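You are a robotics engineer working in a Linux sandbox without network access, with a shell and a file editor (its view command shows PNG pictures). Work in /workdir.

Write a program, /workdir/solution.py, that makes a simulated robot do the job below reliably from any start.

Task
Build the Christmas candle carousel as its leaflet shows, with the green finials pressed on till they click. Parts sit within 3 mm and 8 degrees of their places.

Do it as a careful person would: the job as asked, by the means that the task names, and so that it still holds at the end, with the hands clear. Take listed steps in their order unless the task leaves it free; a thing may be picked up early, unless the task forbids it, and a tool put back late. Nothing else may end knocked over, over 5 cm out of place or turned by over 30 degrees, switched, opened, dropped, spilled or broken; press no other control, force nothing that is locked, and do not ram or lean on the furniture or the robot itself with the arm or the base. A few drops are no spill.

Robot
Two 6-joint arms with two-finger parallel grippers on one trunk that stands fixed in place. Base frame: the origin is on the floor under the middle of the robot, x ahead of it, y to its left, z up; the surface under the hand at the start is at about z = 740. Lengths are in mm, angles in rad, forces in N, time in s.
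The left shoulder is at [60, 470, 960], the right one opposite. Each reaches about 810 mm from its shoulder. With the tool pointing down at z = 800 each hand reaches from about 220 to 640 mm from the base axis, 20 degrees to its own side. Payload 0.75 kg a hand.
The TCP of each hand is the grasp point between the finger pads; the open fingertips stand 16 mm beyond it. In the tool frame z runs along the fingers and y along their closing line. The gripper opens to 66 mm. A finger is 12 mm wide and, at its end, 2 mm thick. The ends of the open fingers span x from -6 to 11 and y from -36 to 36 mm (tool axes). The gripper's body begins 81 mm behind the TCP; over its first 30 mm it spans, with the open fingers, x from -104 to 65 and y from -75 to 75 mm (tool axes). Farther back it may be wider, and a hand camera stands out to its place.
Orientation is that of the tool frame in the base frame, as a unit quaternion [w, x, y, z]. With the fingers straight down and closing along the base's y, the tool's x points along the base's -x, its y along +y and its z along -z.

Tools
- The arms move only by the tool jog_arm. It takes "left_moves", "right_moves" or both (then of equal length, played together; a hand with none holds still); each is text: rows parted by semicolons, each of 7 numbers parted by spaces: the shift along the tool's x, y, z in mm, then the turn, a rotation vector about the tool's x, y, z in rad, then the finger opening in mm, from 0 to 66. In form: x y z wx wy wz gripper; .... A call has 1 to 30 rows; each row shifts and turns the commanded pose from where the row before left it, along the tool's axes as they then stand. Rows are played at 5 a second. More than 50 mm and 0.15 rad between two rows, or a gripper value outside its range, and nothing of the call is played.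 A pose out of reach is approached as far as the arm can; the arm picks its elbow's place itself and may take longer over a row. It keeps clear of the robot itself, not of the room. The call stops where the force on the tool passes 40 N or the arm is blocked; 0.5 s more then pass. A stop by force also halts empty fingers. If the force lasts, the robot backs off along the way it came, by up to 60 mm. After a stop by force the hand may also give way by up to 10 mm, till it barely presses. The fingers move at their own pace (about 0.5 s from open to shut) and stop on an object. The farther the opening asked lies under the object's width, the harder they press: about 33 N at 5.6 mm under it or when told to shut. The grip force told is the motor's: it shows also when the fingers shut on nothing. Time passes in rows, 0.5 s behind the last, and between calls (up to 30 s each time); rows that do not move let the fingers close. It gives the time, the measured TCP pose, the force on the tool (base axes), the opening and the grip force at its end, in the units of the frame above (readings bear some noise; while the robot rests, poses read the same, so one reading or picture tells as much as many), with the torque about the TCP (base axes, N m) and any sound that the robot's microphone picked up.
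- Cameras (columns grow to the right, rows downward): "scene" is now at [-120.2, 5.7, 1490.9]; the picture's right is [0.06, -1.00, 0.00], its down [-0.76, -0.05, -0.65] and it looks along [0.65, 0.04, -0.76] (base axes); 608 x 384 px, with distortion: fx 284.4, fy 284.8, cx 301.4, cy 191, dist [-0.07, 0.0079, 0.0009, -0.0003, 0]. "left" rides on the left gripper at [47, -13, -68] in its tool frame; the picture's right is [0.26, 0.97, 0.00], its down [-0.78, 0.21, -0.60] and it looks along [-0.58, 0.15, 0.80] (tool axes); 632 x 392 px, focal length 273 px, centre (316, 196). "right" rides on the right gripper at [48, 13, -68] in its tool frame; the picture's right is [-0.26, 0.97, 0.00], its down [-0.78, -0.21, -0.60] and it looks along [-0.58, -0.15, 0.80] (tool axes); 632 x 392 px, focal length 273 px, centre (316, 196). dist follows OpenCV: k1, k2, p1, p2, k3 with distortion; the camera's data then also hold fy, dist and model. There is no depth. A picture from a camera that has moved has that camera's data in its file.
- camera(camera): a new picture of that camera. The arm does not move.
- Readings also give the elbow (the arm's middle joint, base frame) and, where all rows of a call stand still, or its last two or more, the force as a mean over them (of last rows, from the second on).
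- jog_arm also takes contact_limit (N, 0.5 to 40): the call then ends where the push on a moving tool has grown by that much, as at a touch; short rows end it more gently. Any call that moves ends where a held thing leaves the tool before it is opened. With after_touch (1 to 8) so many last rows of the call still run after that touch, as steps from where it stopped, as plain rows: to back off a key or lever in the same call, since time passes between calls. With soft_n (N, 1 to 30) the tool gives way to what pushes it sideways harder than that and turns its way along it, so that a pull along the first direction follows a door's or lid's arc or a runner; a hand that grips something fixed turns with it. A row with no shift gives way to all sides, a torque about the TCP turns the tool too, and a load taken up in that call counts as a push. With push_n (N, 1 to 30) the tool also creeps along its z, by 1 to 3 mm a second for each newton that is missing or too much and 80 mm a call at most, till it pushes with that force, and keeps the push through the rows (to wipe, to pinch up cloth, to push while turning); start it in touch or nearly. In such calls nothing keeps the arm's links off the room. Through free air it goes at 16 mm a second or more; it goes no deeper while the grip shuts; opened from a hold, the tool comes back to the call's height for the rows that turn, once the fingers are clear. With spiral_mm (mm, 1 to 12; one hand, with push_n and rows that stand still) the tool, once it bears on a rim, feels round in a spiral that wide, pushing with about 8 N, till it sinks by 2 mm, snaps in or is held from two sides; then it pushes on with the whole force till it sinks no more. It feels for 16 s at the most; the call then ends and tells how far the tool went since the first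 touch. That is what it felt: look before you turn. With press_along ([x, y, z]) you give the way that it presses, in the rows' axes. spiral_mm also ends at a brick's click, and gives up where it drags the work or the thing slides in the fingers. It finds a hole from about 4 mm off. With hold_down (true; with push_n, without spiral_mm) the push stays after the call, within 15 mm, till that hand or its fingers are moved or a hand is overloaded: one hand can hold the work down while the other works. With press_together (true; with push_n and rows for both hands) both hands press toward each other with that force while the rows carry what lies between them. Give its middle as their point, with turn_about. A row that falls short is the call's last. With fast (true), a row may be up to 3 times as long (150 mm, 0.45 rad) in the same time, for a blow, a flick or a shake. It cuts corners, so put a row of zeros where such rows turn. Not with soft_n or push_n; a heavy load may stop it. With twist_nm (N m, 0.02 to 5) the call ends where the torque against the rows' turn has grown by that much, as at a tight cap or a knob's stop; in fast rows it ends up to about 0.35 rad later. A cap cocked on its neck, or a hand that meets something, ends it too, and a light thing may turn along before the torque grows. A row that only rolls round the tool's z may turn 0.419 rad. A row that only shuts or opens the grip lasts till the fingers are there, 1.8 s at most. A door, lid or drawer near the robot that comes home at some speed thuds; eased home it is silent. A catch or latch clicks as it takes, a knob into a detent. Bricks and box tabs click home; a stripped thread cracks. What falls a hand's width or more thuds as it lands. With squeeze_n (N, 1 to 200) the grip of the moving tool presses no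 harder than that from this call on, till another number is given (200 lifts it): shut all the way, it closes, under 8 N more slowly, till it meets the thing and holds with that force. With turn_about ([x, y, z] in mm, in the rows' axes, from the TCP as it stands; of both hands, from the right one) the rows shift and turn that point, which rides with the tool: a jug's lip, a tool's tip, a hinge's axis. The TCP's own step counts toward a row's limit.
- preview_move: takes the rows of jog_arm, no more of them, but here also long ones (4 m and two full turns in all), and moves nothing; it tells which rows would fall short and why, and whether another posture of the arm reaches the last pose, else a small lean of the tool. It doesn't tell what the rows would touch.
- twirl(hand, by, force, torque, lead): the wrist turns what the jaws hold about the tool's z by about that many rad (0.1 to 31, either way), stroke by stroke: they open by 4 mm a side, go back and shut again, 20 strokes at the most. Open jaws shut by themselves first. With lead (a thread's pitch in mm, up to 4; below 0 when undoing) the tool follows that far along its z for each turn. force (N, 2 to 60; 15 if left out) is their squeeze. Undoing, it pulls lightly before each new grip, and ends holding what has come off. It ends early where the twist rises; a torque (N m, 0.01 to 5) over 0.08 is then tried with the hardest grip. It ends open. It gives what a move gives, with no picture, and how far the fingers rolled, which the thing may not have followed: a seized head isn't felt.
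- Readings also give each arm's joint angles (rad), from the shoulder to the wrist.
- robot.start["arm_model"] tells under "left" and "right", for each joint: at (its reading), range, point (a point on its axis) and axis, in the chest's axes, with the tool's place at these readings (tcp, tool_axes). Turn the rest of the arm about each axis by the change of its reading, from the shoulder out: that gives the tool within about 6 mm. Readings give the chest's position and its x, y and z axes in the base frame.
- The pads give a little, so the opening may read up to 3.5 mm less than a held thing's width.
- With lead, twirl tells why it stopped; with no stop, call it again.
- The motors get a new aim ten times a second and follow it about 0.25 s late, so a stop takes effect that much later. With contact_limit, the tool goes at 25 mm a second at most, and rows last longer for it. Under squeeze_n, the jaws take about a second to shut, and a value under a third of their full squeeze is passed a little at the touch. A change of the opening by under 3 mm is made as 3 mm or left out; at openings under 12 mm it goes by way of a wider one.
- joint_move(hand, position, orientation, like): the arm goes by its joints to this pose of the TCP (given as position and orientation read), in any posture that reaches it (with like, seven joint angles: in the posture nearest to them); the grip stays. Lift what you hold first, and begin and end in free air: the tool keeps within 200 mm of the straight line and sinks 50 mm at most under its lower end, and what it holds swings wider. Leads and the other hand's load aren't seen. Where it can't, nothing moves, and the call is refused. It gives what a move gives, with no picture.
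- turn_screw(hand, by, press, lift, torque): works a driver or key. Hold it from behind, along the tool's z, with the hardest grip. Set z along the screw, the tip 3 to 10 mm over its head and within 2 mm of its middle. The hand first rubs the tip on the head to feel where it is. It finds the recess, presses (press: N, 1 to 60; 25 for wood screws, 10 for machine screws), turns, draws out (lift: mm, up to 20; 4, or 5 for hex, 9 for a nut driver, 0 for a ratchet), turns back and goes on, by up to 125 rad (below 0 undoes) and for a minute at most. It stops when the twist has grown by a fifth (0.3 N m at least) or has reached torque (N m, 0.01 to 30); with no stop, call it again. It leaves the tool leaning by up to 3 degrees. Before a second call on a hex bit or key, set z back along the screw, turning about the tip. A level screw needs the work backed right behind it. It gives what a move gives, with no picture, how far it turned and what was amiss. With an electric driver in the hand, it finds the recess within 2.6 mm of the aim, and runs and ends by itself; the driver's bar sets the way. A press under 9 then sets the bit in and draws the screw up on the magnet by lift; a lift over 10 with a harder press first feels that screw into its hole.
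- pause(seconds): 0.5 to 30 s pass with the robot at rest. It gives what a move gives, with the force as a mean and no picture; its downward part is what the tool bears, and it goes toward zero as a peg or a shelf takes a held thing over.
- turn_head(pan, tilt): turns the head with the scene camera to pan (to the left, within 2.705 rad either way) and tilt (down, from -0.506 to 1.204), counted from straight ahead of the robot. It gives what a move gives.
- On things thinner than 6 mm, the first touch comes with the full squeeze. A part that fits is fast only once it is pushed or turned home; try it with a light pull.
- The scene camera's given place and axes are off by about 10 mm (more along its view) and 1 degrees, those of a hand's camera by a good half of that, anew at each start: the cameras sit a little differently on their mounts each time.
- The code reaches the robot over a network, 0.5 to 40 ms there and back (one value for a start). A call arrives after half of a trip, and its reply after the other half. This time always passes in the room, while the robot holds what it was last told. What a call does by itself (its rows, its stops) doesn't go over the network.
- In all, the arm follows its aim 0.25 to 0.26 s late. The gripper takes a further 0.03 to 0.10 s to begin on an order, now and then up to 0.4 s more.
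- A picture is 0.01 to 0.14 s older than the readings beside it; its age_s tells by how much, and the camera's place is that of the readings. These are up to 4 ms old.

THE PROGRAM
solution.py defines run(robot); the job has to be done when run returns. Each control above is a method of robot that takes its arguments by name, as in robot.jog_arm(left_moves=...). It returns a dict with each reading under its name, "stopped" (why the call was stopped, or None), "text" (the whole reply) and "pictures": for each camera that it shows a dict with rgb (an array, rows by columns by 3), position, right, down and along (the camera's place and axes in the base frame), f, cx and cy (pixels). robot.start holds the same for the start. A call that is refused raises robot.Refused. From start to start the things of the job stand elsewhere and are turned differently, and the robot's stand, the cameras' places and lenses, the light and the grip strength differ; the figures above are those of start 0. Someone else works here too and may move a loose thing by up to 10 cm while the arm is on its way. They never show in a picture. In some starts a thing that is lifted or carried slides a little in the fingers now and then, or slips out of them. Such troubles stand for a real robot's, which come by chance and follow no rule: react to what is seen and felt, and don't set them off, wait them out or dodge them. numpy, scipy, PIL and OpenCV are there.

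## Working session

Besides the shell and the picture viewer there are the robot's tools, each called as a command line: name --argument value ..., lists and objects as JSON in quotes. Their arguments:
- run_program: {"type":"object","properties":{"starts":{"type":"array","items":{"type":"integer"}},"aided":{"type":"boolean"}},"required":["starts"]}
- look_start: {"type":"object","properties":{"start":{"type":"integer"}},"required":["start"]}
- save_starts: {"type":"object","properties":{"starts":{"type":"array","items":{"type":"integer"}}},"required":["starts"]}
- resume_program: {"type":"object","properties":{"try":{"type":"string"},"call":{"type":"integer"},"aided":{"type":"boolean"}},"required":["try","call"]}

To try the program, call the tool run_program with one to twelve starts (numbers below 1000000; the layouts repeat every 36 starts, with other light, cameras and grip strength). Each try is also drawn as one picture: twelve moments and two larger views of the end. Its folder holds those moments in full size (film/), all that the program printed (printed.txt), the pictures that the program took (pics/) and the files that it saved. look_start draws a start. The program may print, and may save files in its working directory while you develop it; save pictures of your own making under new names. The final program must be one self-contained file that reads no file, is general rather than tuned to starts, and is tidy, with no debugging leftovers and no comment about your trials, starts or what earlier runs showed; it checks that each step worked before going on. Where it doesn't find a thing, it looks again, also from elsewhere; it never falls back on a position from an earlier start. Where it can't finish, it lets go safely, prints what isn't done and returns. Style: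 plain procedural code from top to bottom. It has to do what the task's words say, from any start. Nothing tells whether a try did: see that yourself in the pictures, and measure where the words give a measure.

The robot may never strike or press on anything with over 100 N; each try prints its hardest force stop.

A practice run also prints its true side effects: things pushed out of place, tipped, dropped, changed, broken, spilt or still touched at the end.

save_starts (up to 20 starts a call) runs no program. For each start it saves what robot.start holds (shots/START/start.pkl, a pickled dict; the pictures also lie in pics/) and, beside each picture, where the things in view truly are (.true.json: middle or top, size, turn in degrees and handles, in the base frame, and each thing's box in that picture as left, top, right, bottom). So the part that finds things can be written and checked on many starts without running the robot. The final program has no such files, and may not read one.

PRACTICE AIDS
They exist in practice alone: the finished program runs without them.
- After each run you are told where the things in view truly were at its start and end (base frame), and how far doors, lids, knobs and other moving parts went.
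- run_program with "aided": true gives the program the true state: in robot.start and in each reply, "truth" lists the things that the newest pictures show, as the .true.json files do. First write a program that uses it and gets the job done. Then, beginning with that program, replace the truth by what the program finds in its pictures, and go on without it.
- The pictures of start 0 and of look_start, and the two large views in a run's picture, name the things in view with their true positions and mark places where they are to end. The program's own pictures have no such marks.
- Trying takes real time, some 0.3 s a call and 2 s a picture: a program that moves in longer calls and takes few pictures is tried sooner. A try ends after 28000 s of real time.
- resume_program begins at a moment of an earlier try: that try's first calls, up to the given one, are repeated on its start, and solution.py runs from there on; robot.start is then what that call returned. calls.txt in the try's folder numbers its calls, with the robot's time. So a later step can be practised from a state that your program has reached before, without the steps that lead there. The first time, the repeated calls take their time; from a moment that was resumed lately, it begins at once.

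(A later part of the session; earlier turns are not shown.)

```bash
cd /workdir && cat src/h_*
```

```text
# ---------------------------------------------------------------- finding things

def describe(count, colour, heart, tilts=(0,), spins=(0,), depth=0, proof=0.45):
    """A kind of thing: how many there are, its main colour and the height of that colour's middle, the tilts (degrees)
    in which it may rest, the turns about its axis that look different, how deep it may stand in a hole, and how well
    pictures must bear it out."""
    return dict(count=count, colour=colour, heart=heart, tilts=np.radians(tilts), spins=np.array(spins), depth=depth,
                proof=proof)


KINDS = dict(base=describe(1, WOOD, 17, spins=around(8, np.pi / 2)),
             board=describe(1, WOOD, 18, spins=around(30, np.pi)),
             rack=describe(1, WOOD, 18, spins=around(15, np.pi / 2)),
             leaflet=describe(1, PALE, 150, proof=0.4),
             cross=describe(1, RED, 11, spins=around(12, np.pi / 2), proof=0.4),
             rotor=describe(1, RED, 18, spins=around(5, np.pi / 4), proof=0.33),
             platform=describe(1, WOOD, 40, (0, 15, 37, 106), around(8, 2 * np.pi / 3), depth=11.5),
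             pillar=describe(4, WOOD, 85, (0, 9, 90), depth=11.8, proof=0.7),
             candle=describe(4, CREAM, 37, (0, 90), depth=11.8, proof=0.58),
             singer=describe(3, RED, 14, (0, 91.5, 36, 62, 118, 145)),
             finial=describe(4, GREEN, 10, (0, 99, 50, 140, 180)))
TOOL_DOUBT = np.array([0.6, 0.6, 0.6, 0.002, 0.002, 0.002])


def standing_on(kind, T, floor):
    """The pose T, raised or lowered till a thing of this kind touches the floor."""
    radius, height = SHAPES[kind]['cones'][:, 4:6].T
    return rise(floor - (height * T[2, 2] - radius * np.sin(lean(T))).min(initial=0) - T[2, 3]) @ T


def stances(kind):
    """The ways in which a thing of this kind may rest on a floor at height 0."""
    about, found = KINDS[kind], []
    for tilt in about['tilts']:
        headings = around(int(np.sin(tilt) * (8 + SHAPES[kind]['reach'] / 2))) if tilt else about['spins']
        floors = {0, -about['depth'] * (tilt < 0.2)}
        found += [standing_on(kind, rz(a) @ ry(tilt), floor) for a in headings for floor in floors]
    return np.array(found)


def every(kind):
    return [thing for thing in THINGS if thing['kind'] == kind]


def in_place(kind):
    return [part for part in every(kind) if part['seated']]


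def the(kind):
    return every(kind)[0]


def make_thing(kind, T, parent=None):
    return node(T, SHAPES[kind], parent, kind=kind, seated=False, sure=False, presses=0, rescues=0)


def heart(thing):
    return apply(world(thing), [0, 0, KINDS[thing['kind']]['heart']])


def loosely(thing, sideways, upward, tilt, spin):
    """A thing with the spread of its pose, given in the room's axes, as fit wants it."""
    axes = np.kron(np.eye(2), world(thing)[:3, :3])
    return thing, axes.T @ np.diag(np.square([sideways, sideways, upward, tilt, tilt, spin])) @ axes


def backdrop():
    return SURROUNDINGS[:1] + THINGS


def skin_of(view, thing, edges, scene):
    """Points on a thing that the view should show, with their colours."""
    T = inverse(world(view)) @ world(thing)
    pixels = project(view, apply(T, edges['local']))
    rays = sight(view, grid(*np.linspace(pixels.min(0), pixels.max(0), 16)[1:-1].T))
    depth, colour, owner = cast_all(view, scene, rays)
    return apply(inverse(T), rays[owner == 0] * depth[owner == 0, None]), colour[owner == 0]


def likeness(view, thing, scene, shifts):
    """For the thing shifted by each of these: how well its edges and how well its colours agree with the view."""
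    scene = [thing] + [other for other in scene if other is not thing]
    edges = edges_of(view, thing, scene, 5.0)
    if len(edges['local']) < 6:
        return np.zeros((2, len(shifts)))
    skin, colours = skin_of(view, thing, edges, scene)
    to_camera = inverse(world(view))
    moved = (shifts @ to_camera[:3, :3].T).astype(np.float32)
    on_edge, on_skin = (project(view, apply(to_camera @ world(thing), points).astype(np.float32)[:, None] + moved)
                        for points in (edges['local'], skin))
    seen = in_sight(view, on_skin)
    agree = (seen & (value_at(view['colours'], on_skin) >> colours[:, None])).sum(0)
    return np.array([edge_scores(view, edges, on_edge), agree / (0.7 * seen.sum(0) + 0.3 * len(skin) + 1)])


def covered_by(view, things, margin):
    """Which pixels of the view these things cover."""
    height, width = view['free'].shape
    rows, columns = np.arange(1, height, 3), np.arange(1, width, 3)
    owner = cast_all(view, things, sight(view, grid(rows, columns)[:, ::-1]))[2].reshape(len(rows), len(columns))
    covered = cv2.resize((owner >= 0).astype(np.float32), (width, height))
    return cv2.dilate(covered, np.ones((2 * margin + 1,) * 2)) > 0.5


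def on_level(view, pixels, height):
    """Where the rays of these pixels meet a level plane."""
    camera = world(view)
    rays = sight(view, pixels) @ camera[:3, :3].T
    return camera[:3, 3] + rays * (height - camera[2, 3]) / np.minimum(rays[:, 2:], -1e-3)


def flat_things():
    return every('base') + every('rack') + every('board')


def floor_under(points):
    """Height of the table, board or base under the points."""
    return TABLE_TOP + BOARD * (distances(points * [1, 1, 0] + [0, 0, TABLE_TOP + 14], flat_things()) < 1)


def sunk(thing):
    """How deep a thing seems to stick in the floor under it."""
    return (standing_on(thing['kind'], world(thing), floor_under(heart(thing))) - world(thing))[2, 3]


def guesses(view, kind, middle, reach):
    """The poses, with their scores, in which the view is most like showing one more thing of this kind."""
    about, poses = KINDS[kind], stances(kind)
    hearts = apply(poses, [0, 0, about['heart']])
    view = dict(view, free=view['free'] & ~covered_by(view, resting(*flat_things()), 1))
    mask = (view['colours'] >> about['colour']) & view['free']
    mask = cv2.morphologyEx(cv2.morphologyEx(mask, cv2.MORPH_OPEN, np.ones((3, 3))), cv2.MORPH_CLOSE, np.ones((13, 13)))
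    pixels = np.argwhere(mask[::2, ::2])[:, ::-1] * 2
    tile = pixels // 60 @ [1, 100]
    found = []
    for floor in (TABLE_TOP, TABLE_TOP + BOARD):
        places = on_level(view, pixels, floor + np.median(hearts[:, 2]))
        inside = (np.abs(places[:, :2] - middle) < reach).all(1)
        for number in np.unique(tile[inside & (floor_under(places) == floor)]):
            for stance, to_heart in zip(poses, hearts):
                feet = on_level(view, pixels[inside & (tile == number)], floor + to_heart[2]) - to_heart
                thing = make_thing(kind, shift(feet.mean(0)) @ stance)
                edges, colours = likeness(view, thing, SURROUNDINGS[:1] + flat_things(), feet - feet.mean(0))
                score = edges * colours ** 2
                found.append((score.max(), shift(feet[score.argmax()]) @ stance))
    return sorted(found, key=lambda guess: -guess[0])[:60]


def seek(view, thing, sideways, upward=0, spins=(0,)):
    """The pose near a thing's own at which the view is most like showing it."""
    T = world(thing)
    step = max(2 * length(T[:3, 3] - world(view)[:3, 3]) / view['f'], sideways / 14)
    across = np.arange(-sideways, sideways + step / 2, step)
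    shifts = grid(across, across, np.linspace(-upward, upward, 2 * int(upward / step / 2) + 1))
    best, best_score = T, 0
    for spin in spins:
        trial = node(shift(T[:3, 3]) @ rz(spin) @ shift(-T[:3, 3]) @ T, thing['shape'])
        edges, colours = likeness(view, trial, [other for other in backdrop() if other is not thing], shifts)
        score = edges * colours ** 2 * (1 - 0.1 * (length(shifts) / sideways) ** 2)
        if score.max() > best_score:
            best, best_score = shift(shifts[score.argmax()]) @ trial['T'], score.max()
    return best


def support(views, thing):
    """How well, from 0 to 1, the views bear out that the thing is where it is thought to be."""
    scene = [thing] + [other for other in backdrop() if other is not thing]
    total, weights = 0.0, 0.2
    for view in views:
        edges = edges_of(view, thing, scene)
        if len(edges['local']):
            pixels = project(view, apply(inverse(world(view)) @ world(thing), edges['local']))
            offset, distinct = find_edges(view, edges, pixels, 3)
            hits = np.average(np.minimum(1.5 * distinct, 1) * np.clip(2 - np.abs(offset), 0, 1),
                              weights=np.where(edges['crease'], 0.2, 1))
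            weight = min(len(pixels) / 60, 2)
            total += weight * hits * min(1.15 * likeness(view, thing, scene, np.zeros((1, 3)))[1, 0], 1)
            weights += weight
    return total / weights


def best_views(views, thing, count):
    scene = [thing] + [other for other in backdrop() if other is not thing]
    return sorted(views, key=lambda view: -len(edges_of(view, thing, scene, 5.0)['local']))[:count]


def refine(views, thing):
    """Fits a resting thing to the views that show it best, and returns how well they bear it out."""
    tilt = 0.003 if thing['kind'] not in HANDLING else 0.02 if lean(world(thing)) < 0.2 else 0.15
    views = best_views(views, thing, 5)
    fit(views[:4], [thing], [loosely(thing, 6, 1 + 15 * tilt, tilt, 0.3)], backdrop(), (6, 4, 3, 2))
    return support(views, thing)


def track(views, thing, reach, spins=(0,)):
    """Looks for a known thing within reach of its place; tells whether it is there, and then notes its pose."""
    start = thing['T']
    trials = [(min(KINDS[thing['kind']]['proof'] - 0.05, 0.42), start)]
    for view in best_views(views, thing, 2):
        hang(thing, thing['parent'], seek(view, thing, reach, 0, spins))
        trials.append((refine(views, thing), thing['T']))
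        thing['T'] = start
    thing['T'] = max(trials, key=lambda trial: trial[0])[1]
    dbg('track', thing['kind'], [round(t[0], 2) for t in trials[1:]], heart(thing), 'by', thing['T'][:3, 3] - start[:3, 3])
    return thing['T'] is not start


def missing(kind):
    return KINDS[kind]['count'] - len(every(kind))


def candidates(view, views, kind, middle, reach):
    """Things of a kind that this view may show, the one that all the views bear out best first."""
    found = []
    for score, T in guesses(view, kind, middle, reach):
        thing = make_thing(kind, T)
        if score > 0.17 and len(found) < 20 and sum(length(heart(thing) - heart(other)) < 20 for _, other in found) < 7:
            refine([view], thing)
            score = refine(views, thing)
            odd = (sunk(thing) > KINDS[kind]['depth'] + 6 and lean(thing['T']) < 0.2
                   or distances(heart(thing), SURROUNDINGS[1:]) == 0)
            found.append((score - 0.25 * odd, thing))
    return sorted(found, key=lambda entry: -entry[0])


def table_area():
    """The middle and the half lengths of the table's part on which things may lie."""
    return heart(the('base'))[:2] + [0, 40], np.array([235, 550])


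def spot(view, views, kind):
    """Adds the missing things of a kind that this view shows; returns the best of the doubtful ones, if any."""
    taken, doubtful = [], []
    for score, thing in candidates(view, views, kind, *table_area()):
        ray = unit(apply(inverse(world(view)), [heart(thing)]))
        if missing(kind) and distances(heart(thing), resting()) > 2 and cast_all(view, taken, ray)[2] < 0:
            dbg(score > 0.3 and ('spot', kind, heart(thing).round(), np.degrees(lean(thing['T'])).round(), score))
            if score > KINDS[kind]['proof']:
                taken.append(thing)
                THINGS.append(thing)
            elif score > 0.28:
                doubtful.append(thing)
    return doubtful[:1]


def stock_rack(views):
    """Adds the pillars and candles in the rack's holes, whichever way round the rack lies."""
    stocks = [[make_thing(kind, rz(a) @ shift([x, y, BOARD - KINDS[kind]['depth']]), the('rack'))
               for kind, x in (('pillar', 81), ('candle', 27)) for y in (-81, -27, 27, 81)] for a in around(4)]
    THINGS.extend(max(stocks, key=lambda stock: sum(support(views, thing) for thing in stock)))


def look_closely(part):
    """Looks at a part from two sides, and keeps it among the things only if it is there. Returns the views."""
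    kind, middle, views, azimuth = part['kind'], heart(part), [], None
    for slope in (1.2, 0.7):
        with suppress(Trouble):
            views.append(view_of(middle, (150, 190, 240, 300), slope, azimuth=azimuth, ignored=[part]))
            azimuth = heading(middle - world(views[0])[:3, 3]) + np.array([-1.4, 1.4])
    score = refine(views, part) if track(views, part, 15) else 0
    THINGS[:] = [thing for thing in THINGS if thing is not part]
    for view in views if score < 0.75 or kind == 'finial' else []:
        for better, other in candidates(view, views, kind, middle[:2], 35)[:1]:
            if better > max(score, KINDS[kind]['proof'] - 0.05):
                score = better
                hang(part, None, other['T'])
    dbg('examine', kind, heart(part), np.degrees(lean(world(part))), score, 'moved', heart(part) - middle)
    dbg_draw('examine', views, [part])
    if score > 0:
        part['sure'] = True
        THINGS.append(part)
    return views


def hunt(kinds, middle, views):
    """Looks the table over, first round the middle, till no thing of these kinds is missing."""
    cells = grid(*(np.arange(place - half + 20, place + half - 10, 20) for place, half in zip(*table_area())), [0])
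    cells[:, 2] = floor_under(cells) + 10
    unseen = 0.01 + np.exp(-(length(cells[:, :2] - middle[:2]) / 150) ** 2)
    nearness = np.exp(-(length(cells[:, None] - cells) / 50) ** 2)
    used, doubtful, tried = 0, [], []
    for number in range(20):
        for view in views[used:]:
            for kind in filter(missing, kinds):
                doubtful += spot(view, views, kind)
            points = apply(inverse(world(view)), cells)
            shown = in_sight(view, project(view, points)) & (cast_all(view, THINGS, unit(points))[0] > length(points))
            unseen *= 1 - shown * np.minimum(0.8, (200 / length(points)) ** 2)
        if not any(map(missing, kinds)):
            return
        used = len(views)
        doubtful = [part for part in doubtful if missing(part['kind']) and distances(heart(part), resting() + tried) > 5]
        if doubtful and number % 2 == 0:
            tried.append(doubtful.pop())
            views += look_closely(tried[-1])
        else:
            best = np.argmax(nearness @ unseen * np.sqrt(unseen))
            sights = cells[np.argsort(-nearness[best] * unseen)[:3]]
            unseen *= 1 - 0.4 * nearness[best]
            with suppress(Trouble):
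                views.append(view_of(cells[best], (200, 240, 290, 340), (1.3, 0.9)[number % 2], sights=sights))
    raise Trouble('not to be found: ' + ', '.join(filter(missing, kinds)))


def examine(part):
    """Makes sure of where a part is."""
    hunt([part['kind']], heart(part), look_closely(part))


def find_cloth(views):
    """Adds to the surroundings the space that looks yellow from all sides."""
    cells = grid(range(260, 760, 16), range(-560, 860, 16), TABLE_TOP + np.arange(10, 110, 10))
    seen, yellow = np.zeros((2, len(cells)))
    for view in views:
        mask = cv2.morphologyEx((view['colours'] >> YELLOW) & 1, cv2.MORPH_CLOSE, np.ones((15, 15)))
        pixels = project(view, apply(inverse(world(view)), cells))
        seen += in_sight(view, pixels)
        yellow += in_sight(view, pixels) & value_at(cv2.morphologyEx(mask, cv2.MORPH_OPEN, np.ones((11, 11))), pixels)
    solid = (yellow >= np.maximum(0.8 * seen, 3)) & (floor_under(cells) == TABLE_TOP)
    filled = cells[np.minimum.accumulate(solid.reshape(-1, 10), 1).ravel()]
    columns = {(x, y): (x, y, 0, 0, 11, TABLE_TOP, z + 5) for x, y, z in filled}
    dbg('cloth', len(columns), len(columns) and (filled.min(0), filled.max(0)))
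    if columns:
        SURROUNDINGS.append(node(np.eye(4), make_shape(bulk=list(columns.values()))))
```

```bash
cd /workdir && cat src/j_*
```

```text
# ---------------------------------------------------------------- choosing grasps and ways

def handling(gates, period, sides, banks=(0,)):
    """How a kind of part is handled. The gates are the heights over its seat at which it meets a hole or pin, and
    it fits again after a turn by the period. It is taken by its sides at (height, half width, how far the TCP stays
    short of its axis, least, best and most degrees between fingers and axis, cost), with one finger lower than the
    other by one of the banks."""
    grasps = [(rise(height) @ ry(-np.radians(tilt)) @ rx(bank), short, 2 * radius,
               cost + abs(tilt - best) / 120 + 2 * abs(bank))
              for height, radius, short, least, best, most, cost in sides
              for tilt in np.arange(least, most + 1, 7.5) for bank in banks]
    places, short, widths, costs = map(np.array, zip(*grasps))
    return dict(gates=gates, period=period, widths=widths, costs=costs,
                grasps=places @ POINTING_DOWN @ shift([-PAD_X, 0, 0]) @ rise(-short))


ANY_TURN, TURNS, BACK_OFF, STAGE_COST = 1e-6, 48, 45.0, 1.5
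HANDLING = dict(
    platform=handling([11], 2 * np.pi / 3, [(62, 6.85, 6, 30, 35, 70, 0), (40, 6.85, 6, 37.5, 45, 60, 0.1)]),
    singer=handling([9.4], ANY_TURN, [(18, 8.9, 6, -60, 25, 75, 0), (18, 8.9, 10.5, -120, 25, 150, 0.3),
                                      (8, 9.2, 10.5, 60, 90, 180, 0.8), (46, 5.6, 11, -90, 25, 120, 1.2)]),
    pillar=handling([11], ANY_TURN, [(88, 8.4, 5, -60, 20, 90, 0), (78, 8.3, 11, 45, 60, 120, 0.8)]),
    cross=handling([56.4, 17.5], np.pi / 2, [(16.5, 12.5, 10, -45, 0, 45, 0)]),
    finial=handling([10], ANY_TURN, [(7.5, 8.3, 10, -60, 0, 75, 0), (8, 8.3, 12, -120, 0, 180, 0.3)]),
    candle=handling([12.2], ANY_TURN, [(57, 7, 8, -60, 20, 90, 0), (47, 7, 12, 45, 60, 120, 0.8)]),
    rotor=handling([14.5], np.pi / 4, [(26, 8.9, 10, -45, 0, 45, 0)]),
    cup=handling([], 2 * np.pi, [(8, 10.2, 12, -30, 0, 30, 0)]),
    lump=handling([], ANY_TURN, [(0, half, 11, -45, 0, 45, half / 40) for half in (9, 13, 22)], (-0.3, 0, 0.3)),
    knob=handling([], ANY_TURN, [(30.8, 0, 6, 74, 74, 74, 0), (30.8, 0, 6, -70, -70, -70, 0.2), (23.4, 0, 16, 0, 0, 0, 0.6)]))


def facing(T, like, period):
    """The pose T, turned about its axis by so many periods that it is most like the other."""
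    D = inverse(T) @ like
    a = np.arctan2(D[1, 0] - D[0, 1], D[0, 0] + D[1, 1])
    return T @ rz(a - wrap(a, period))


def seats(kind):
    """Where the parts of a kind belong."""
    base, gates = the('base'), HANDLING[kind]['gates']
    if kind == 'platform':
        leftward = heading(apply(inverse(world(base)), ARMS[0]['shoulder']))
        return [node(rise(38.2) @ rz(leftward - wrap(leftward, np.pi / 6)), None, base, gates=gates)]
    if kind == 'cross':
        return [node(rise(131.6) @ rz(np.pi / 4), None, base, gates=gates)]
    if kind == 'finial':
        return [node(rise(120.3), None, pillar, gates=gates) for pillar in every('pillar')]
    bearer, places, height = dict(singer=('platform', PEGS, 0), pillar=('base', SOCKETS, 20.1),
                                  candle=('base', CUPS, 19.3), rotor=('platform', [(0, 0)], 138.3))[kind]
    return [node(shift([x, y, height]), None, the(bearer), gates=gates) for x, y in places]


def free_seats(kind):
    """The empty seats, the farthest from the rack's side first."""
    taken = [world(part) for part in in_place(kind)]
    free = [seat for seat in seats(kind) if all(length((T - world(seat))[:3, 3]) > 12 for T in taken)]
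    return sorted(free, key=lambda seat: -length(world(seat)[:3, 3] - ARMS[0]['shoulder']))


def offset(part, place):
    """Shift and tilt of a part from a place."""
    return between(facing(world(place), world(part), HANDLING[part['kind']]['period']), world(part))


def sits(part, place):
    """Whether a part is at a place. A finial stands higher till it is pressed home."""
    off = offset(part, place)
    return length(off[:3] * [1, 1, 0.4 if part['kind'] == 'finial' else 1]) < 2.7 and length(off[3:5]) < 0.12


def headroom(place):
    """How far above a place a part is clear of it."""
    return max(place.get('gates', []) + [12]) + 16


def holds(part, place, ignored=()):
    """All ways to hold a part at a place: costs and openings by arm, bend of the wrist, turn and grasp."""
    about, T = HANDLING[part['kind']], world(place)
    for arm in ARMS:
        if arm['held'] is part:
            about = dict(about, grasps=inverse(part['T'])[None], widths=np.array([part['width']]), costs=np.zeros(1))
    if about['period'] == ANY_TURN and lean(T) > 0.2:
        T = T @ rz(heading(T[2]))
    at = T @ rz(around(TURNS))[:, None] @ about['grasps']
    path = np.array([at, at @ rise(-0.3 * BACK_OFF), at @ rise(-BACK_OFF),
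                     rise(0.4 * headroom(place)) @ at, rise(headroom(place)) @ at])
    if place is part and lean(T) > 0.2:
        path = rise(np.clip(sunk(part), -1, 5)) @ path
    things = obstacles(part, *ignored)
    tried = sum(1.5 * np.exp(-(((at - failed) * [2, 2, 2, 0.05]) ** 2).sum((2, 3))) for failed in FAILED_HOLDS)
    costs, openings = np.full((2, 2, 2) + at.shape[:2], np.inf)
    for a, b in np.ndindex(2, 2):
        q = joints_for(ARMS[a], path, 1 - 2 * b)
        cost = strain(ARMS[a], q).max(0) + about['costs'] + tried + 0.3 * b
        turn, grasp = np.nonzero((cost < 6) & (np.abs(q - q[0]).max((0, 3)) < 0.7) & (at[..., 2, 2] < -0.05))
        for gap in (2.5, 4.5, 8) if len(turn) else ():
            width = about['widths'][grasp] + 2 * gap
            clear = room(ARMS[a], q[0, turn, grasp], width, things)
            few = clear > 0.6
            clear[few] = np.minimum(clear[few], room(ARMS[a], q[1:, turn[few], grasp[few]], width[few], things).min(0))
            total = np.where(clear > 0.6, cost[turn, grasp] + 2.5 / np.maximum(clear, 0.6) + 2 / gap - 0.5, np.inf)
            better = total < costs[a, b, turn, grasp]
            costs[a, b, turn[better], grasp[better]] = total[better]
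            openings[a, b, turn[better], grasp[better]] = width[better]
    steps = max(round(about['period'] / (2 * np.pi) * TURNS), 1)
    alike = costs.reshape(2, -1, steps, len(about['grasps']))
    return dict(part=part, place=place, tools=at, widths=about['widths'], openings=openings, alike=alike,
                least=alike.min(1))


def best_hold(table, a, step, grasp):
    """The best of the holds for this arm and grasp that have the part turned by this step within its period."""
    b, turn = divmod(table['alike'][a, :, step, grasp].argmin() * table['least'].shape[1] + step, TURNS)
    dbg('hold', table['part']['kind'], ARMS[a]['name'], 'at', world(table['place'])[:3, 3].round(), 'lean %.0f' % np.degrees(lean(world(table['place']))), 'grasp', grasp, 'alpha %.0f' % np.degrees(angle(-table['tools'][turn, grasp][:3, 2], world(table['place'])[:3, 2])), 'bent', 1 - 2 * b, 'open', table['openings'][a, b, turn, grasp], 'cost', table['least'][a, step, grasp])
    return dict(place=table['place'], tool=table['tools'][turn, grasp], bent=1 - 2 * b,
                width=table['widths'][grasp], opening=table['openings'][a, b, turn, grasp])


def carry_between(start, end):
    """The best way to take a part from one place to another: the arm, and a hold for each end."""
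    choice = np.unravel_index((start['least'] + end['least']).argmin(), start['least'].shape)
    return ARMS[choice[0]], best_hold(start, *choice), best_hold(end, *choice)


def easiest(handles, extra=0, ignored=()):
    """The arm and the hold that take one of these handles most easily, each with its extra cost."""
    tables = [holds(handle, handle, ignored) for handle in handles]
    costs = np.array([table['least'].min() for table in tables]) + extra
    if np.isinf(costs.min()):
        raise Trouble('there is no room for the hand')
    return carry_between(*[tables[costs.argmin()]] * 2)[:2]


def open_places(part):
    """Places with room all round, spread from left to right over the rack, the table and the board."""
    corners = np.concatenate([apply(world(the(flat)), SHAPES[flat]['lines'][:, :3]) for flat in ('rack', 'board')])
    edges = ConvexHull(corners[:, :2]).equations
    places = grid(range(280, 600, 12), range(-300, 520, 12), [0])
    places = places[(places[:, :2] @ edges[:, :2].T + edges[:, 2]).max(1) < -15]
    places[:, 2] = floor_under(places)
    even = (floor_under(places[:, None] + np.c_[ring(32, 12), np.zeros(12)]) == places[:, 2:]).all(1)
    places = places[even & (distances(places, every('base')) > 40)]
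    free = distances(places + [0, 0, 10], resting(part, *flat_things()) + SURROUNDINGS[1:], 110)
    merit = np.where(free > 32, free - 0.12 * length(places - heart(the('base'))), -np.inf)
    found = []
    while np.isfinite(merit.max(initial=-np.inf)) and len(found) < 7:
        found.append(places[merit.argmax()])
        merit[length(places - found[-1]) < 70] = -np.inf
        merit -= 25 * np.exp(-((places[:, 1] - found[-1][1]) / 150) ** 2)
    return found


def stages(part):
    """Places where a part can be put down for a new grasp or for the other hand."""
    kind = part['kind']
    if kind == 'platform':
        return [part['home']] if 'home' in part else []
    if kind == 'pillar' or kind == 'candle' and not free_seats('finial'):
        cups = [dict(cup, T=cup['T'] @ rise(1.2 * (kind == 'pillar')), gates=HANDLING[kind]['gates'])
                for cup in seats('candle')]
        return [cup for cup in cups if distances(apply(world(cup), [0, 0, 35]), resting(part)) > 8]
    lying = [rz(a) @ ry(KINDS[kind]['tilts'][1]) for a in around(4)] if kind in ('singer', 'finial') else []
    return [node(standing_on(kind, shift(place) @ stance, place[2]), gates=[])
            for place in open_places(part) for stance in [np.eye(4)] + lying]


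def link_costs(starts, ends):
    return np.array([[(start['least'] + end['least']).min() for end in ends] for start in starts])


def stage_holds(part, away_from, by):
    """The holds at all stages for a part that are this far from those things."""
    taken = np.array([world(thing)[:3, 3] for thing in away_from])
    return [holds(make_thing(part['kind'], None), place) for place in stages(part)
            if length(taken - world(place)[:3, 3]).min() > by]


def plan(parts, seat):
    """The next carry on the best way of one of the parts to the seat, or None if there is no way. Near parts go
    first, since they may be in the hand's way later."""
    starts, goals, stops = [holds(part, part) for part in parts], [holds(part, seat) for part in parts], []
    total = np.diag(link_costs(starts, goals))[:, None]
    if total.min() > 2 * STAGE_COST:
        stops = stage_holds(min(starts, key=lambda start: start['least'].min())['part'], parts, 45)
    if stops:
        onward, rest = link_costs(stops, stops) + STAGE_COST, link_costs(goals, stops) + STAGE_COST
        for _ in range(2):
            rest = np.minimum(rest, (rest[:, None] + onward).min(2))
        total = np.c_[total, link_costs(starts, stops) + rest]
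    total = total + [[0.002 * length(heart(part) - world(seat)[:3, 3])] for part in parts]
    first, second = np.unravel_index(total.argmin(), total.shape)
    dbg('plan', parts[0]['kind'], 'total', total.min(1), 'direct', total[:, 0], 'pick', np.array([s['least'].min() for s in starts]), 'seat', goals[first]['least'].min((1, 2)))
    return carry_between(starts[first], [goals[first], *stops][second]) if np.isfinite(total.min()) else None


def plan_aside(parts, away_from):
    """The easiest carry of one of the parts to a stage away from those things, or None."""
    starts = [holds(part, part) for part in parts]
    pairs = [(start, end) for start in starts for end in stage_holds(start['part'], away_from, 100)]
    costs = [link_costs([start], [end]).min() + lean(world(end['place'])) for start, end in pairs]
    return carry_between(*pairs[np.argmin(costs)]) if np.isfinite(min(costs, default=np.inf)) else None


def lumps(part):
    """Handles by which a small or lying part can be lifted in any posture: round its middle and round its top."""
    if part['kind'] not in ('singer', 'finial') and lean(world(part)) < 0.4:
        return []
    T = rise(np.clip(sunk(part), -1, 5)) @ world(part)
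    middle, balls = apply(T, part['shape']['middle']), apply(T, balls_of(part['shape'])[:, :3])
    places = [middle] + [top for top in [balls[balls[:, 2].argmax()]] if top[2] > middle[2] + 3]
    return [node(inverse(world(part)) @ shift(place + [x, y, 0]), None, part, kind='lump', awry=np.hypot(x, y) / 6)
            for place in places for x, y in np.r_[[(0, 0)], ring(4, 4)]]


def plan_rescue(part):
    """A carry that lifts a part, which cannot be taken in a proper way, by a lump into the open, or None."""
    starts = [holds(lump, lump) for lump in lumps(part) if part['rescues'] < 4]
    start = min(starts, key=lambda start: start['least'].min() + start['part']['awry'], default=None)
    if start is None or np.isinf(start['least'].min()):
        return None
    height = world(start['part'])[2, 3] - floor_under(heart(part))
    places = [place for place in open_places(part) if length(place - heart(part)) > 45]
    ends = [holds(start['part'], node(shift(place + [0, 0, height + 1]))) for place in places]
    costs = link_costs([start], ends)[0]
    dbg('rescue', part['kind'], heart(part).round(), costs)
    return carry_between(start, ends[costs.argmin()]) if np.isfinite(costs.min(initial=np.inf)) else None


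def access(part, gone):
    """The cost of getting hold of a part if these things were gone."""
    cost = holds(part, part, gone)['least'].min()
    return cost if cost < 5 else min([cost] + [holds(lump, lump, gone)['least'].min() + 4 for lump in lumps(part)])


def plan_clearing(part):
    """A carry that takes a loose neighbour out of the way to a part, or None if that is of no use."""
    near = [other for other in resting(part) if other['kind'] in ('pillar', 'candle', 'singer', 'finial')
            and not other['seated'] and length((heart(other) - heart(part))[:2]) < 160]
    cost = access(part, near)
    for other in sorted(near, key=lambda other: -length((heart(other) - heart(part))[:2])):
        fewer = [thing for thing in near if thing is not other]
        cost_then = cost if np.isinf(cost) else access(part, fewer)
        if cost_then <= cost + 2:
            near, cost = fewer, cost_then
    dbg('clearing', [(other['kind'], heart(other).round()) for other in near])
    return plan_aside(near, [part])


def plan_held(arm, seat):
    """A hold that puts the held part on a stage, or else just above one or on the seat."""
    a, part = int(arm is ARMS[1]), arm['held']
    flat = [place for place in stages(part) if not place['gates']]
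    for places in (stages(part), [dict(place, T=rise(4) @ place['T']) for place in flat], seat,
                   [dict(place, T=rise(15) @ place['T']) for place in flat], [part['home']]):
        tables = [holds(part, place) for place in places]
        costs = [table['least'][a, 0, 0] for table in tables]
        if np.isfinite(min(costs, default=np.inf)):
            return best_hold(tables[np.argmin(costs)], a, 0, 0)
    raise Trouble('there is no place for the %s' % part['kind'])
```

```bash
cd /workdir && cat src/k_* src/z_*
```

```text
# ---------------------------------------------------------------- taking and setting parts

def approach(arm, hold):
    """Brings the open fingers round the part, checking on the way that it is where it was seen."""
    part, views = hold['place'], []
    period, seen = HANDLING[part['kind']]['period'], world(part)
    watched = part if among(part, THINGS) else part['parent']
    park(other_arm(arm))
    grip(arm, hold['opening'])
    travel(arm, joints_for(arm, hold['tool'] @ rise(-BACK_OFF), hold['bent']))
    watched['sure'] = False
    for short in (20, 0):
        jog(arm, np.zeros((1, 6)))
        views.append(look(arm))
        fit(views, [watched], [loosely(watched, 1.2, 0.8, 0.02, 0.02)], backdrop(), (8, 5, 3, 2))
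        pose = facing(world(part), seen, period)
        dbg('approach', part['kind'], support(views[-1:], watched), between(seen, pose))
        dbg_draw('approach', views[-1:], [watched])
        if support(views[-1:], watched) < 0.3 or length((pose - seen)[:3, 3]) > 4:
            back_off(arm, 25 - short)
            raise Trouble('the %s is not where it was' % part['kind'])
        miss = settle(arm, pose @ inverse(seen) @ hold['tool'] @ rise(-short), 4.0)
    if miss > 3.5:
        back_off(arm)
        raise Trouble('the fingers did not get round the %s' % part['kind'])


def back_off(arm, by=BACK_OFF):
    glide(arm, tool_at(arm, arm['q']) @ rise(-by))


def pick(arm, hold):
    part = hold['place']
    approach(arm, hold)
    grip(arm, 0)
    part.setdefault('home', node(world(part), gates=HANDLING[part['kind']]['gates']))
    hang(part, node(tool_at(arm, arm['q'])), world(part))
    arm['held'] = part
    part.update(seated=False, width=min(hold['width'], arm['width'] + 1))
    dbg('gripped', arm['width'], hold['width'], part['T'][:3, 3])
    check_grip(arm)
    glide(arm, rise(headroom(part)) @ tool_at(arm, arm['q']), 5.0)
    check_grip(arm)


def drag(arm, hold, motion):
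    """Grips a thing and slides it over what it rests on."""
    approach(arm, hold)
    grip(arm, 0)
    aim = goal = motion @ tool_at(arm, arm['q'])
    for _ in range(3):
        glide(arm, aim, 4.0)
        miss = between(tool_at(arm, arm['q']), goal)
        dbg('  drag miss', miss, arm['width'])
        aim = shift(np.clip(0.6 * goal[:3, :3] @ miss[:3], -3, 3) * [1, 1, 0]) @ aim
    thing = hold['place']['parent']
    hang(thing, None, motion @ world(thing))
    grip(arm, hold['opening'])
    back_off(arm)


def rescue(arm, take, put):
    """Lifts a part by a lump, however it then lies in the fingers, and lays it down elsewhere."""
    part = take['place']['parent']
    FAILED_HOLDS.append(take['tool'])
    pick(arm, dict(take, place=part, width=take['opening']))
    part['rescues'] += 1
    travel(arm, joints_for(arm, rise(headroom(put['place'])) @ put['tool'], put['bent']))
    settle(arm, put['tool'], 4.0)
    check_grip(arm)
    let_go(arm, take['opening'], None, put['tool'] @ part['T'])


def post_watcher(arm, hold):
    """Sends the other hand to watch the place from the side; tells whether there was room for it."""
    at, place = hold['tool'], hold['place']
    stops = joints_for(arm, np.array([at, at @ rise(-BACK_OFF), rise(headroom(place) + 20) @ at]), hold['bent'])
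    others = [bulk for q in stops for bulk in arm_bulk(arm, q)]
    middle = apply(world(place), arm['held']['shape']['middle'])
    nearest = 110 + arm['held']['shape']['reach']
    past_finger = 0.9 * (arm['held']['kind'] == 'finial')
    sideways = heading(at[:3, 1]) + grid((0, np.pi), (-past_finger, past_finger)).sum(1)
    try:
        travel(other_arm(arm), viewpoint(other_arm(arm), middle, nearest + np.array([0, 35, 70, 110, 160]), 0.5, sideways,
                                         others, [place['parent']], apply(world(place), [(0, 0, 12), (0, 0, 30)])))
    except Trouble:
        return False
    grip(other_arm(arm), 66)
    return True


def carousel():
    return [thing for thing in THINGS if among(the('base'), lineage(thing))]


def in_hand(part):
    """A held part with the spread of its pose, as fit wants it: it turns most easily between the pads."""
    back = part['T'][:3, :3].T
    axes = np.block([[back, back @ np.cross(np.eye(3), part['T'][:3, 3] - [PAD_X, 0, 10]).T], [0 * back, back]])
    return part, axes @ np.diag(np.square([2, 1, 2, 0.03, 0.08, 0.03])) @ axes.T


def find_in_hand(views, part):
    """Finds how a part lies in the fingers after it has slid: a little in any way, or else far along its axis."""
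    start, pads = part['T'], shift([PAD_X, 0, 10])
    trials = [(support(views, part) + 0.05, start)]
    near, far = shift(grid((-6, 0, 6), [0], (-6, 0, 6))) @ start, start @ rise(-np.arange(14, part['shape']['reach'], 7))
    for slides in (near, far):
        for T in (pads @ ry(np.arange(-0.6, 0.7, 0.2)) @ inverse(pads) @ slides[:, None]).reshape(-1, 4, 4):
            part['T'] = T
            fit(views, [part], [in_hand(part)], backdrop() + [part['parent']], (9, 6, 3, 2))
            trials.append((support(views, part) - 0.008 * min(length((part['T'] - start)[:3, 3]), 22), part['T']))
        score, part['T'] = max(trials, key=lambda trial: trial[0])
        dbg('in hand', trials[0][0], max(t[0] for t in trials[1:]), between(start, part['T']))
        if score > 0.5:
            break


def measure(arms, part, place):
    """Fits the part and the place where it is to go to new pictures from these arms, the working one first."""
    views = [look(arm) for arm in arms]
    tools, held = [view['parent'] for view in views], arms[0]['held'] is part
    others = [thing for thing in carousel() if thing is not part]
    for thing in others:
        if thing['seated']:
            home = facing(world(thing['seat']), world(thing), ANY_TURN)
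            thing['T'] = thing['T'] @ twist(0.5 * between(world(thing), home))
    first = part['T']
    for attempt in range(4):
        before = part['T']
        free = [(tool, TOOL_DOUBT) for tool in tools] + [loosely(the('base'), 2, 0.1, 0.001, 0.02)]
        free += [loosely(thing, 0.6, 0.4, 0.006, 0.1) for thing in others if thing['kind'] in ('platform', 'pillar', 'cross')]
        free += [in_hand(part) if held else loosely(part, 2, 2, 0.04, 0.1)]
        fit(views, [part, tools[0]] + others, free, backdrop(), (9, 6, 4, 3, 2))
        if held and attempt == 0 and part['share'] < 0.6:
            find_in_hand(views, part)
        if length((part['T'] - before)[:3, 3]) < 1.2:
            break
    if place['parent'] is not None and max(thing['share'] for thing in every('base') + in_place('cross')) < 0.5:
        raise Trouble('the base is not where it was')
    arms[0]['trim'] = tools[0]['T'] @ inverse(tool_at(arms[0], arms[0]['q'])) @ arms[0]['trim']
    dbg('measure', part['kind'], attempt, part['share'], 'base', the('base')['share'], 'shift', between(first, part['T']), 'off', offset(part, place), 'F', arms[0]['force'])
    dbg_draw('measure', views, [part] + carousel())
    return views


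def feel_way(arm, seated, start, gate, radius):
    """Lowers the tool through a gate, circling where the part first touches so that it does not stick on the rim."""
    heights = np.linspace(start, max(gate - 8, 1), 28 if radius else 8)
    circling = ring(radius, 7)[np.arange(len(heights)) % 7] * np.clip(2 - np.abs(heights - gate + 3.5) / 2, 0, 1)[:, None]
    follow(arm, joints_for(arm, shift(np.c_[circling, heights]) @ seated, wrist_bent(arm, arm['q'])))


def feed(arms, part, place):
    """Lowers the held part onto its place, lining it up before each gate."""
    arm, jams = arms[0], 0
    for _ in range(8 + 10 * len(place['gates'])):
        check_grip(arm)
        measure(arms, part, place)
        goal = facing(world(place), world(part), HANDLING[part['kind']]['period'])
        seated = goal @ inverse(part['T'])
        aside, height = length((world(part) - goal)[:2, 3]), (world(part) - goal)[2, 3]
        gate = max([gate for gate in place['gates'] if height > gate - 2.5 or aside > 4], default=0)
        if not gate and (place['gates'] or height < 11):
            glide(arm, rise(-1) @ seated, 2.5)
            dbg('down', (tool_at(arm, arm['q']) - seated)[:3, 3], arm['force'])
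            return goal
        if height < gate + 1:
            jams += 1
            glide(arm, rise(gate + 4 - height) @ tool_at(arm, arm['q']), 3.0)
            glide(arm, rise(gate + 8) @ seated, 3.0)
        elif height > gate + 11 or aside > 2.5:
            glide(arm, rise(gate + 5.5) @ seated, 3.0)
        else:
            feel_way(arm, seated, height - 0.5, gate, min(1.2 * jams, 2))
    raise Trouble('the %s does not go in' % part['kind'])


def set_down(arm, hold):
    """Carries the held part to its place and feeds it in, and looks whether it rests there."""
    part, place = arm['held'], hold['place']
    travel(arm, joints_for(arm, rise(headroom(place)) @ hold['tool'], hold['bent']))
    arms = [arm] + [other_arm(arm)] * post_watcher(arm, hold)
    let_go(arm, hold['opening'], place['parent'], feed(arms, part, place))
    views = measure(arms, part, place)
    part['sure'] = support(views, part) > 0.3 and sits(part, place)
    dbg('RESULT', part['kind'], part['sure'], support(views, part), offset(part, place))
    park(other_arm(arm))


def let_go(arm, opening, parent, T):
    hang(arm['held'], parent, T)
    arm['held'] = None
    grip(arm, opening)
    back_off(arm)


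def clicks():
    """How many catches were heard to take and not to let go again."""
    return SOUNDS.count('snap') + SOUNDS.count('click') - SOUNDS.count('pop')


def press(arm, T, point):
    """Pushes straight down with a point of the tool at T, ever harder, till it clicks. Each joint is sent as far
    beyond its place as it gives under the push, so that the hand does not wander off sideways."""
    aim, bent, before = T, wrist_bent(arm, arm['q']), clicks()
    for push in range(0, 34, 3):
        q = joints_for(arm, aim, bent)
        arms = -levers(arm, q, point)[:, 2]
        sag, friction = play_of(arm, q)
        steer(arm, [q + sag + push * arms * GIVE + friction * np.clip(arms / 50, -1, 1)])
        drift = apply(tool_at(arm, arm['q']), point) - apply(T, point)
        dbg('  press', push, drift, arm['force'], between(T, tool_at(arm, arm['q']))[3:] * 1e3)
        aim = shift(-drift * [0.6, 0.6, 0]) @ aim
        if clicks() > before or arm['command'] is None or length(drift) > 9:
            break


def press_home(finial):
    """Lays the fingers on the top of a finial that stands on its pin, and presses it home."""
    knob = node(rise(120.3), None, finial['parent'], kind='knob')
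    arm, hold = easiest([knob], 0, [finial])
    FAILED_HOLDS.append(hold['tool'])
    park(other_arm(arm))
    grip(arm, 4)
    travel(arm, joints_for(arm, rise(headroom(knob)) @ hold['tool'], hold['bent']))
    settle(arm, rise(6) @ hold['tool'], 4.0)
    press(arm, hold['tool'], apply(inverse(hold['tool']) @ world(knob), [0, 0, 24]))
    glide(arm, rise(headroom(knob)) @ hold['tool'], 4.0)
# ---------------------------------------------------------------- the job

STEPS = ('platform', 'singer', 'pillar', 'cross', 'finial', 'candle', 'rotor')


def find_base(reach, spins):
    """Looks for the base from above and from the side; returns the views."""
    base = the('base')
    views = [view_of(heart(base), (240, 280, 330, 400), slope, ignored=carousel()) for slope in (1.3, 0.7)]
    if not track(views, base, reach, spins):
        base.pop('goal', None)
        if not (track(views, base, 120, np.arange(-0.7, 0.8, 0.1)) and track(views, base, 12, (-0.1, 0, 0.1))):
            raise Trouble('the base is not to be found')
    return views


def handy_pose(base):
    """A pose near the base's own that is nearer to the robot and has the far cup turned toward one of the arms: toward
    the left one, which serves the rack, if that can reach it."""
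    moves = np.array([(-way * np.cos(a), way * np.sin(a), 0) for way, a in grid((0, 20, 36), np.arange(-0.9, 1, 0.15))])
    passed = base['T'][:3, 3] + [0, 0, 9] + np.multiply.outer((0.3, 0.6, 1), moves)
    gaps = distances(passed, resting(base)).min(0) - 104.6
    T = shift(moves[np.argmin(moves[:, 0] - 8 * np.minimum(gaps, 6) - 0.2 * gaps)]) @ base['T']
    from_left, from_right = (length((T[:3, 3] - arm['shoulder'])[:2]) for arm in ARMS)
    wanted = 0.47 if from_left < max(665, from_right + 30) else -0.47
    return T @ rz(np.clip(wrap(wanted - heading(T[:3, 0]), np.pi / 2), -0.46, 0.46))


def turn_base():
    """Turns the base a little and draws it nearer by a cup, or the hand could not get at the far cup."""
    base = the('base')
    goal = base.setdefault('goal', handy_pose(base))
    cups = [node(shift([x, y, 18.3]), None, base, kind='cup') for x, y in CUPS]
    for _ in range(4):
        off = between(goal, base['T'])
        dbg('base off', off)
        if length(off[:2]) < 7 and abs(off[5]) < 0.03:
            return
        ways = np.array([length(((goal - base['T']) @ cup['T'])[:3, 3]) for cup in cups])
        drag(*easiest(cups, -3 * ways / ways.max()), goal @ inverse(base['T']))
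        find_base(45, np.sign(off[5]) * np.arange(-0.15, 0.5, 0.05))
        goal = base.setdefault('goal', handy_pose(base))


def note_if_seated(part, seat):
    """Tells whether a part was seen on the seat, and then notes that it belongs to the carousel."""
    part['seated'] = part['sure'] and sits(part, seat)
    if part['seated']:
        hang(part, seat['parent'], world(part))
        part['seat'] = seat
    return part['seated']


def carry(arm, take, put):
    """Takes a part from one place to another. A hold at which this fails is shunned from then on."""
    part = take['place']
    FAILED_HOLDS.append(take['tool'])
    pick(arm, take)
    FAILED_HOLDS[-1] = put['tool']
    set_down(arm, put)
    if put['place']['gates'] and not part['sure']:
        raise Trouble('the %s does not sit right' % part['kind'])
    FAILED_HOLDS.pop()


def fasten_finials():
    """Presses the finials on their pins, the newest first, till each was heard to click."""
    finials = sorted(in_place('finial'), key=lambda finial: finial['presses'])
    for finial in finials[:1] + finials:
        if clicks() < len(finials):
            finial['presses'] += 1
            press_home(finial)
    if clicks() < len(finials):
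        raise Trouble('a finial does not click')


def loose_parts(kind):
    """The parts of a kind that are yet to be set, all of them seen closely."""
    for _ in range(8):
        hunt([kind], heart(the('base')), [])
        doubtful = [part for part in every(kind) if not part['sure']]
        if not doubtful:
            return [part for part in every(kind) if not part['seated']]
        examine(doubtful[0])
    raise Trouble('a %s is not to be seen clearly' % kind)


def hemmed_in_finials():
    """The finials so near the base that the hands could not get at them once the pillars stand."""
    if all(distances(heart(finial), every('base')) > 90 for finial in every('finial')):
        return []
    finials = loose_parts('finial')
    SURROUNDINGS.append(node(the('base')['T'], make_shape(bulk=posts(SOCKETS, 13, 0, 165) + posts([(0, 0)], 60, 0, 165))))
    hemmed_in = [finial for finial in finials if holds(finial, finial, every('pillar'))['least'].min() > 3]
    SURROUNDINGS.pop()
    return [finial for finial in hemmed_in if distances(heart(finial), every('base')) < 90]


def bring_out(parts):
    """Lifts one of the parts that lie too near something into the open; tells whether it did."""
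    chosen = next(filter(None, map(plan_rescue, parts)), None)
    if chosen:
        rescue(*chosen)
    return bool(chosen)


def advance(kind):
    """Makes one move that brings a part of this kind nearer to its seat."""
    if kind == 'pillar' and len(free_seats(kind)) == 2:
        finials = hemmed_in_finials()
        aside = plan_aside(finials, seats('pillar'))
        if aside:
            carry(*aside)
        if aside or bring_out(finials):
            return
    parts, seat = loose_parts(kind), free_seats(kind)[0]
    if any(note_if_seated(part, seat) for part in parts):
        return
    chosen = plan(parts, seat)
    if chosen is None and bring_out(parts):
        return
    chosen = chosen or next(filter(None, map(plan_clearing, parts)), None)
    if chosen is None:
        for part in parts:
            part['sure'] = False
        raise Trouble('there is no way to set a %s' % kind)
    carry(*chosen)
    note_if_seated(chosen[1]['place'], seat)


def inspect():
    """Looks whether the parts that were set, and are not held fast by now, still sit; tells whether all do."""
    views, seated = find_base(12, (0,)), [part for part in THINGS if part['seated']]
    latest = max((part['kind'] for part in seated), key=STEPS.index, default=None)
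    fast = latest == 'finial' and clicks() >= len(in_place('finial'))
    for part in seated:
        dbg('inspect', part['kind'], support(views, part))
        if part['kind'] in (latest, 'candle') and not fast and support(views, part) < 0.3:
            part['sure'] = False
            examine(part)
            note_if_seated(part, part['seat'])
    return all(part['seated'] for part in seated)


def free_hands():
    """Puts down what a hand still holds, notes what it has lost, and draws both hands back."""
    for arm in ARMS:
        part = arm['held']
        if part is not None and arm['width'] <= EMPTY:
            fallen = tool_at(arm, arm['q']) @ part['T']
            hang(part, None, standing_on(part['kind'], fallen, floor_under(fallen[:3, 3])))
            arm['held'] = None
        elif part is not None:
            glide(arm, rise(headroom(part['home'])) @ tool_at(arm, arm['q']), 4.0)
            part['width'] = arm['width'] + 1
            find_in_hand([look(arm)], part)
            if the('base')['share'] < 0.5:
                find_base(12, (0,))
            park(other_arm(arm))
            set_down(arm, plan_held(arm, free_seats(part['kind'])[:1] if part['kind'] == undone()[0] else []))
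    for arm in ARMS:
        get_clear(arm)
        park(arm)


def undone():
    return [kind for kind in STEPS if len(in_place(kind)) < KINDS[kind]['count']]


def build(robot):
    """Works through the leaflet's steps; after any trouble it frees the hands and looks the work over."""
    stalls, upset = [], False
    for _ in range(150):
        dbg_save('s%d' % _)
        try:
            if upset or not undone():
                free_hands()
                upset = False
                if inspect() and not undone():
                    return free_hands()
            elif undone()[0] == 'platform':
                turn_base()
            if undone():
                advance(undone()[0])
            fasten_finials()
        except (Trouble, robot.Refused) as refusal:
            dbg('TROUBLE', refusal)
            upset = True
            stalls.append(sum(part['seated'] for part in THINGS))
            if stalls.count(stalls[-1]) > 10:
                raise
    raise Trouble('the work does not come to an end')


def give_up(robot):
    """Sets down what the hands hold, where they are if it goes no other way, and draws them back."""
    with suppress(Trouble, robot.Refused):
        free_hands()
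    for arm in ARMS:
        with suppress(Trouble, robot.Refused):
            if arm['held'] is not None:
                T = tool_at(arm, arm['q'])
                glide(arm, rise(TABLE_TOP - T[2, 3]) @ T, 5.0, contact_limit=12)
                let_go(arm, arm['width'] + 8, None, tool_at(arm, arm['q']) @ arm['held']['T'])
            park(arm)


def run(robot):
    try:
        try:
            survey(robot)
        except Trouble as refusal:
            dbg('TROUBLE in survey', refusal)
            free_hands()
            survey(robot)
        dbg_save('found')
        build(robot)
    except (Trouble, robot.Refused) as trouble:
        print('Stopped because %s.' % trouble)
        give_up(robot)
    for kind in undone():
        print('Not done: %s, %d of %d in place.' % (kind, len(in_place(kind)), KINDS[kind]['count']))
    if clicks() < len(in_place('finial')):
        print('Not done: only %d of the finials clicked.' % clicks())
```

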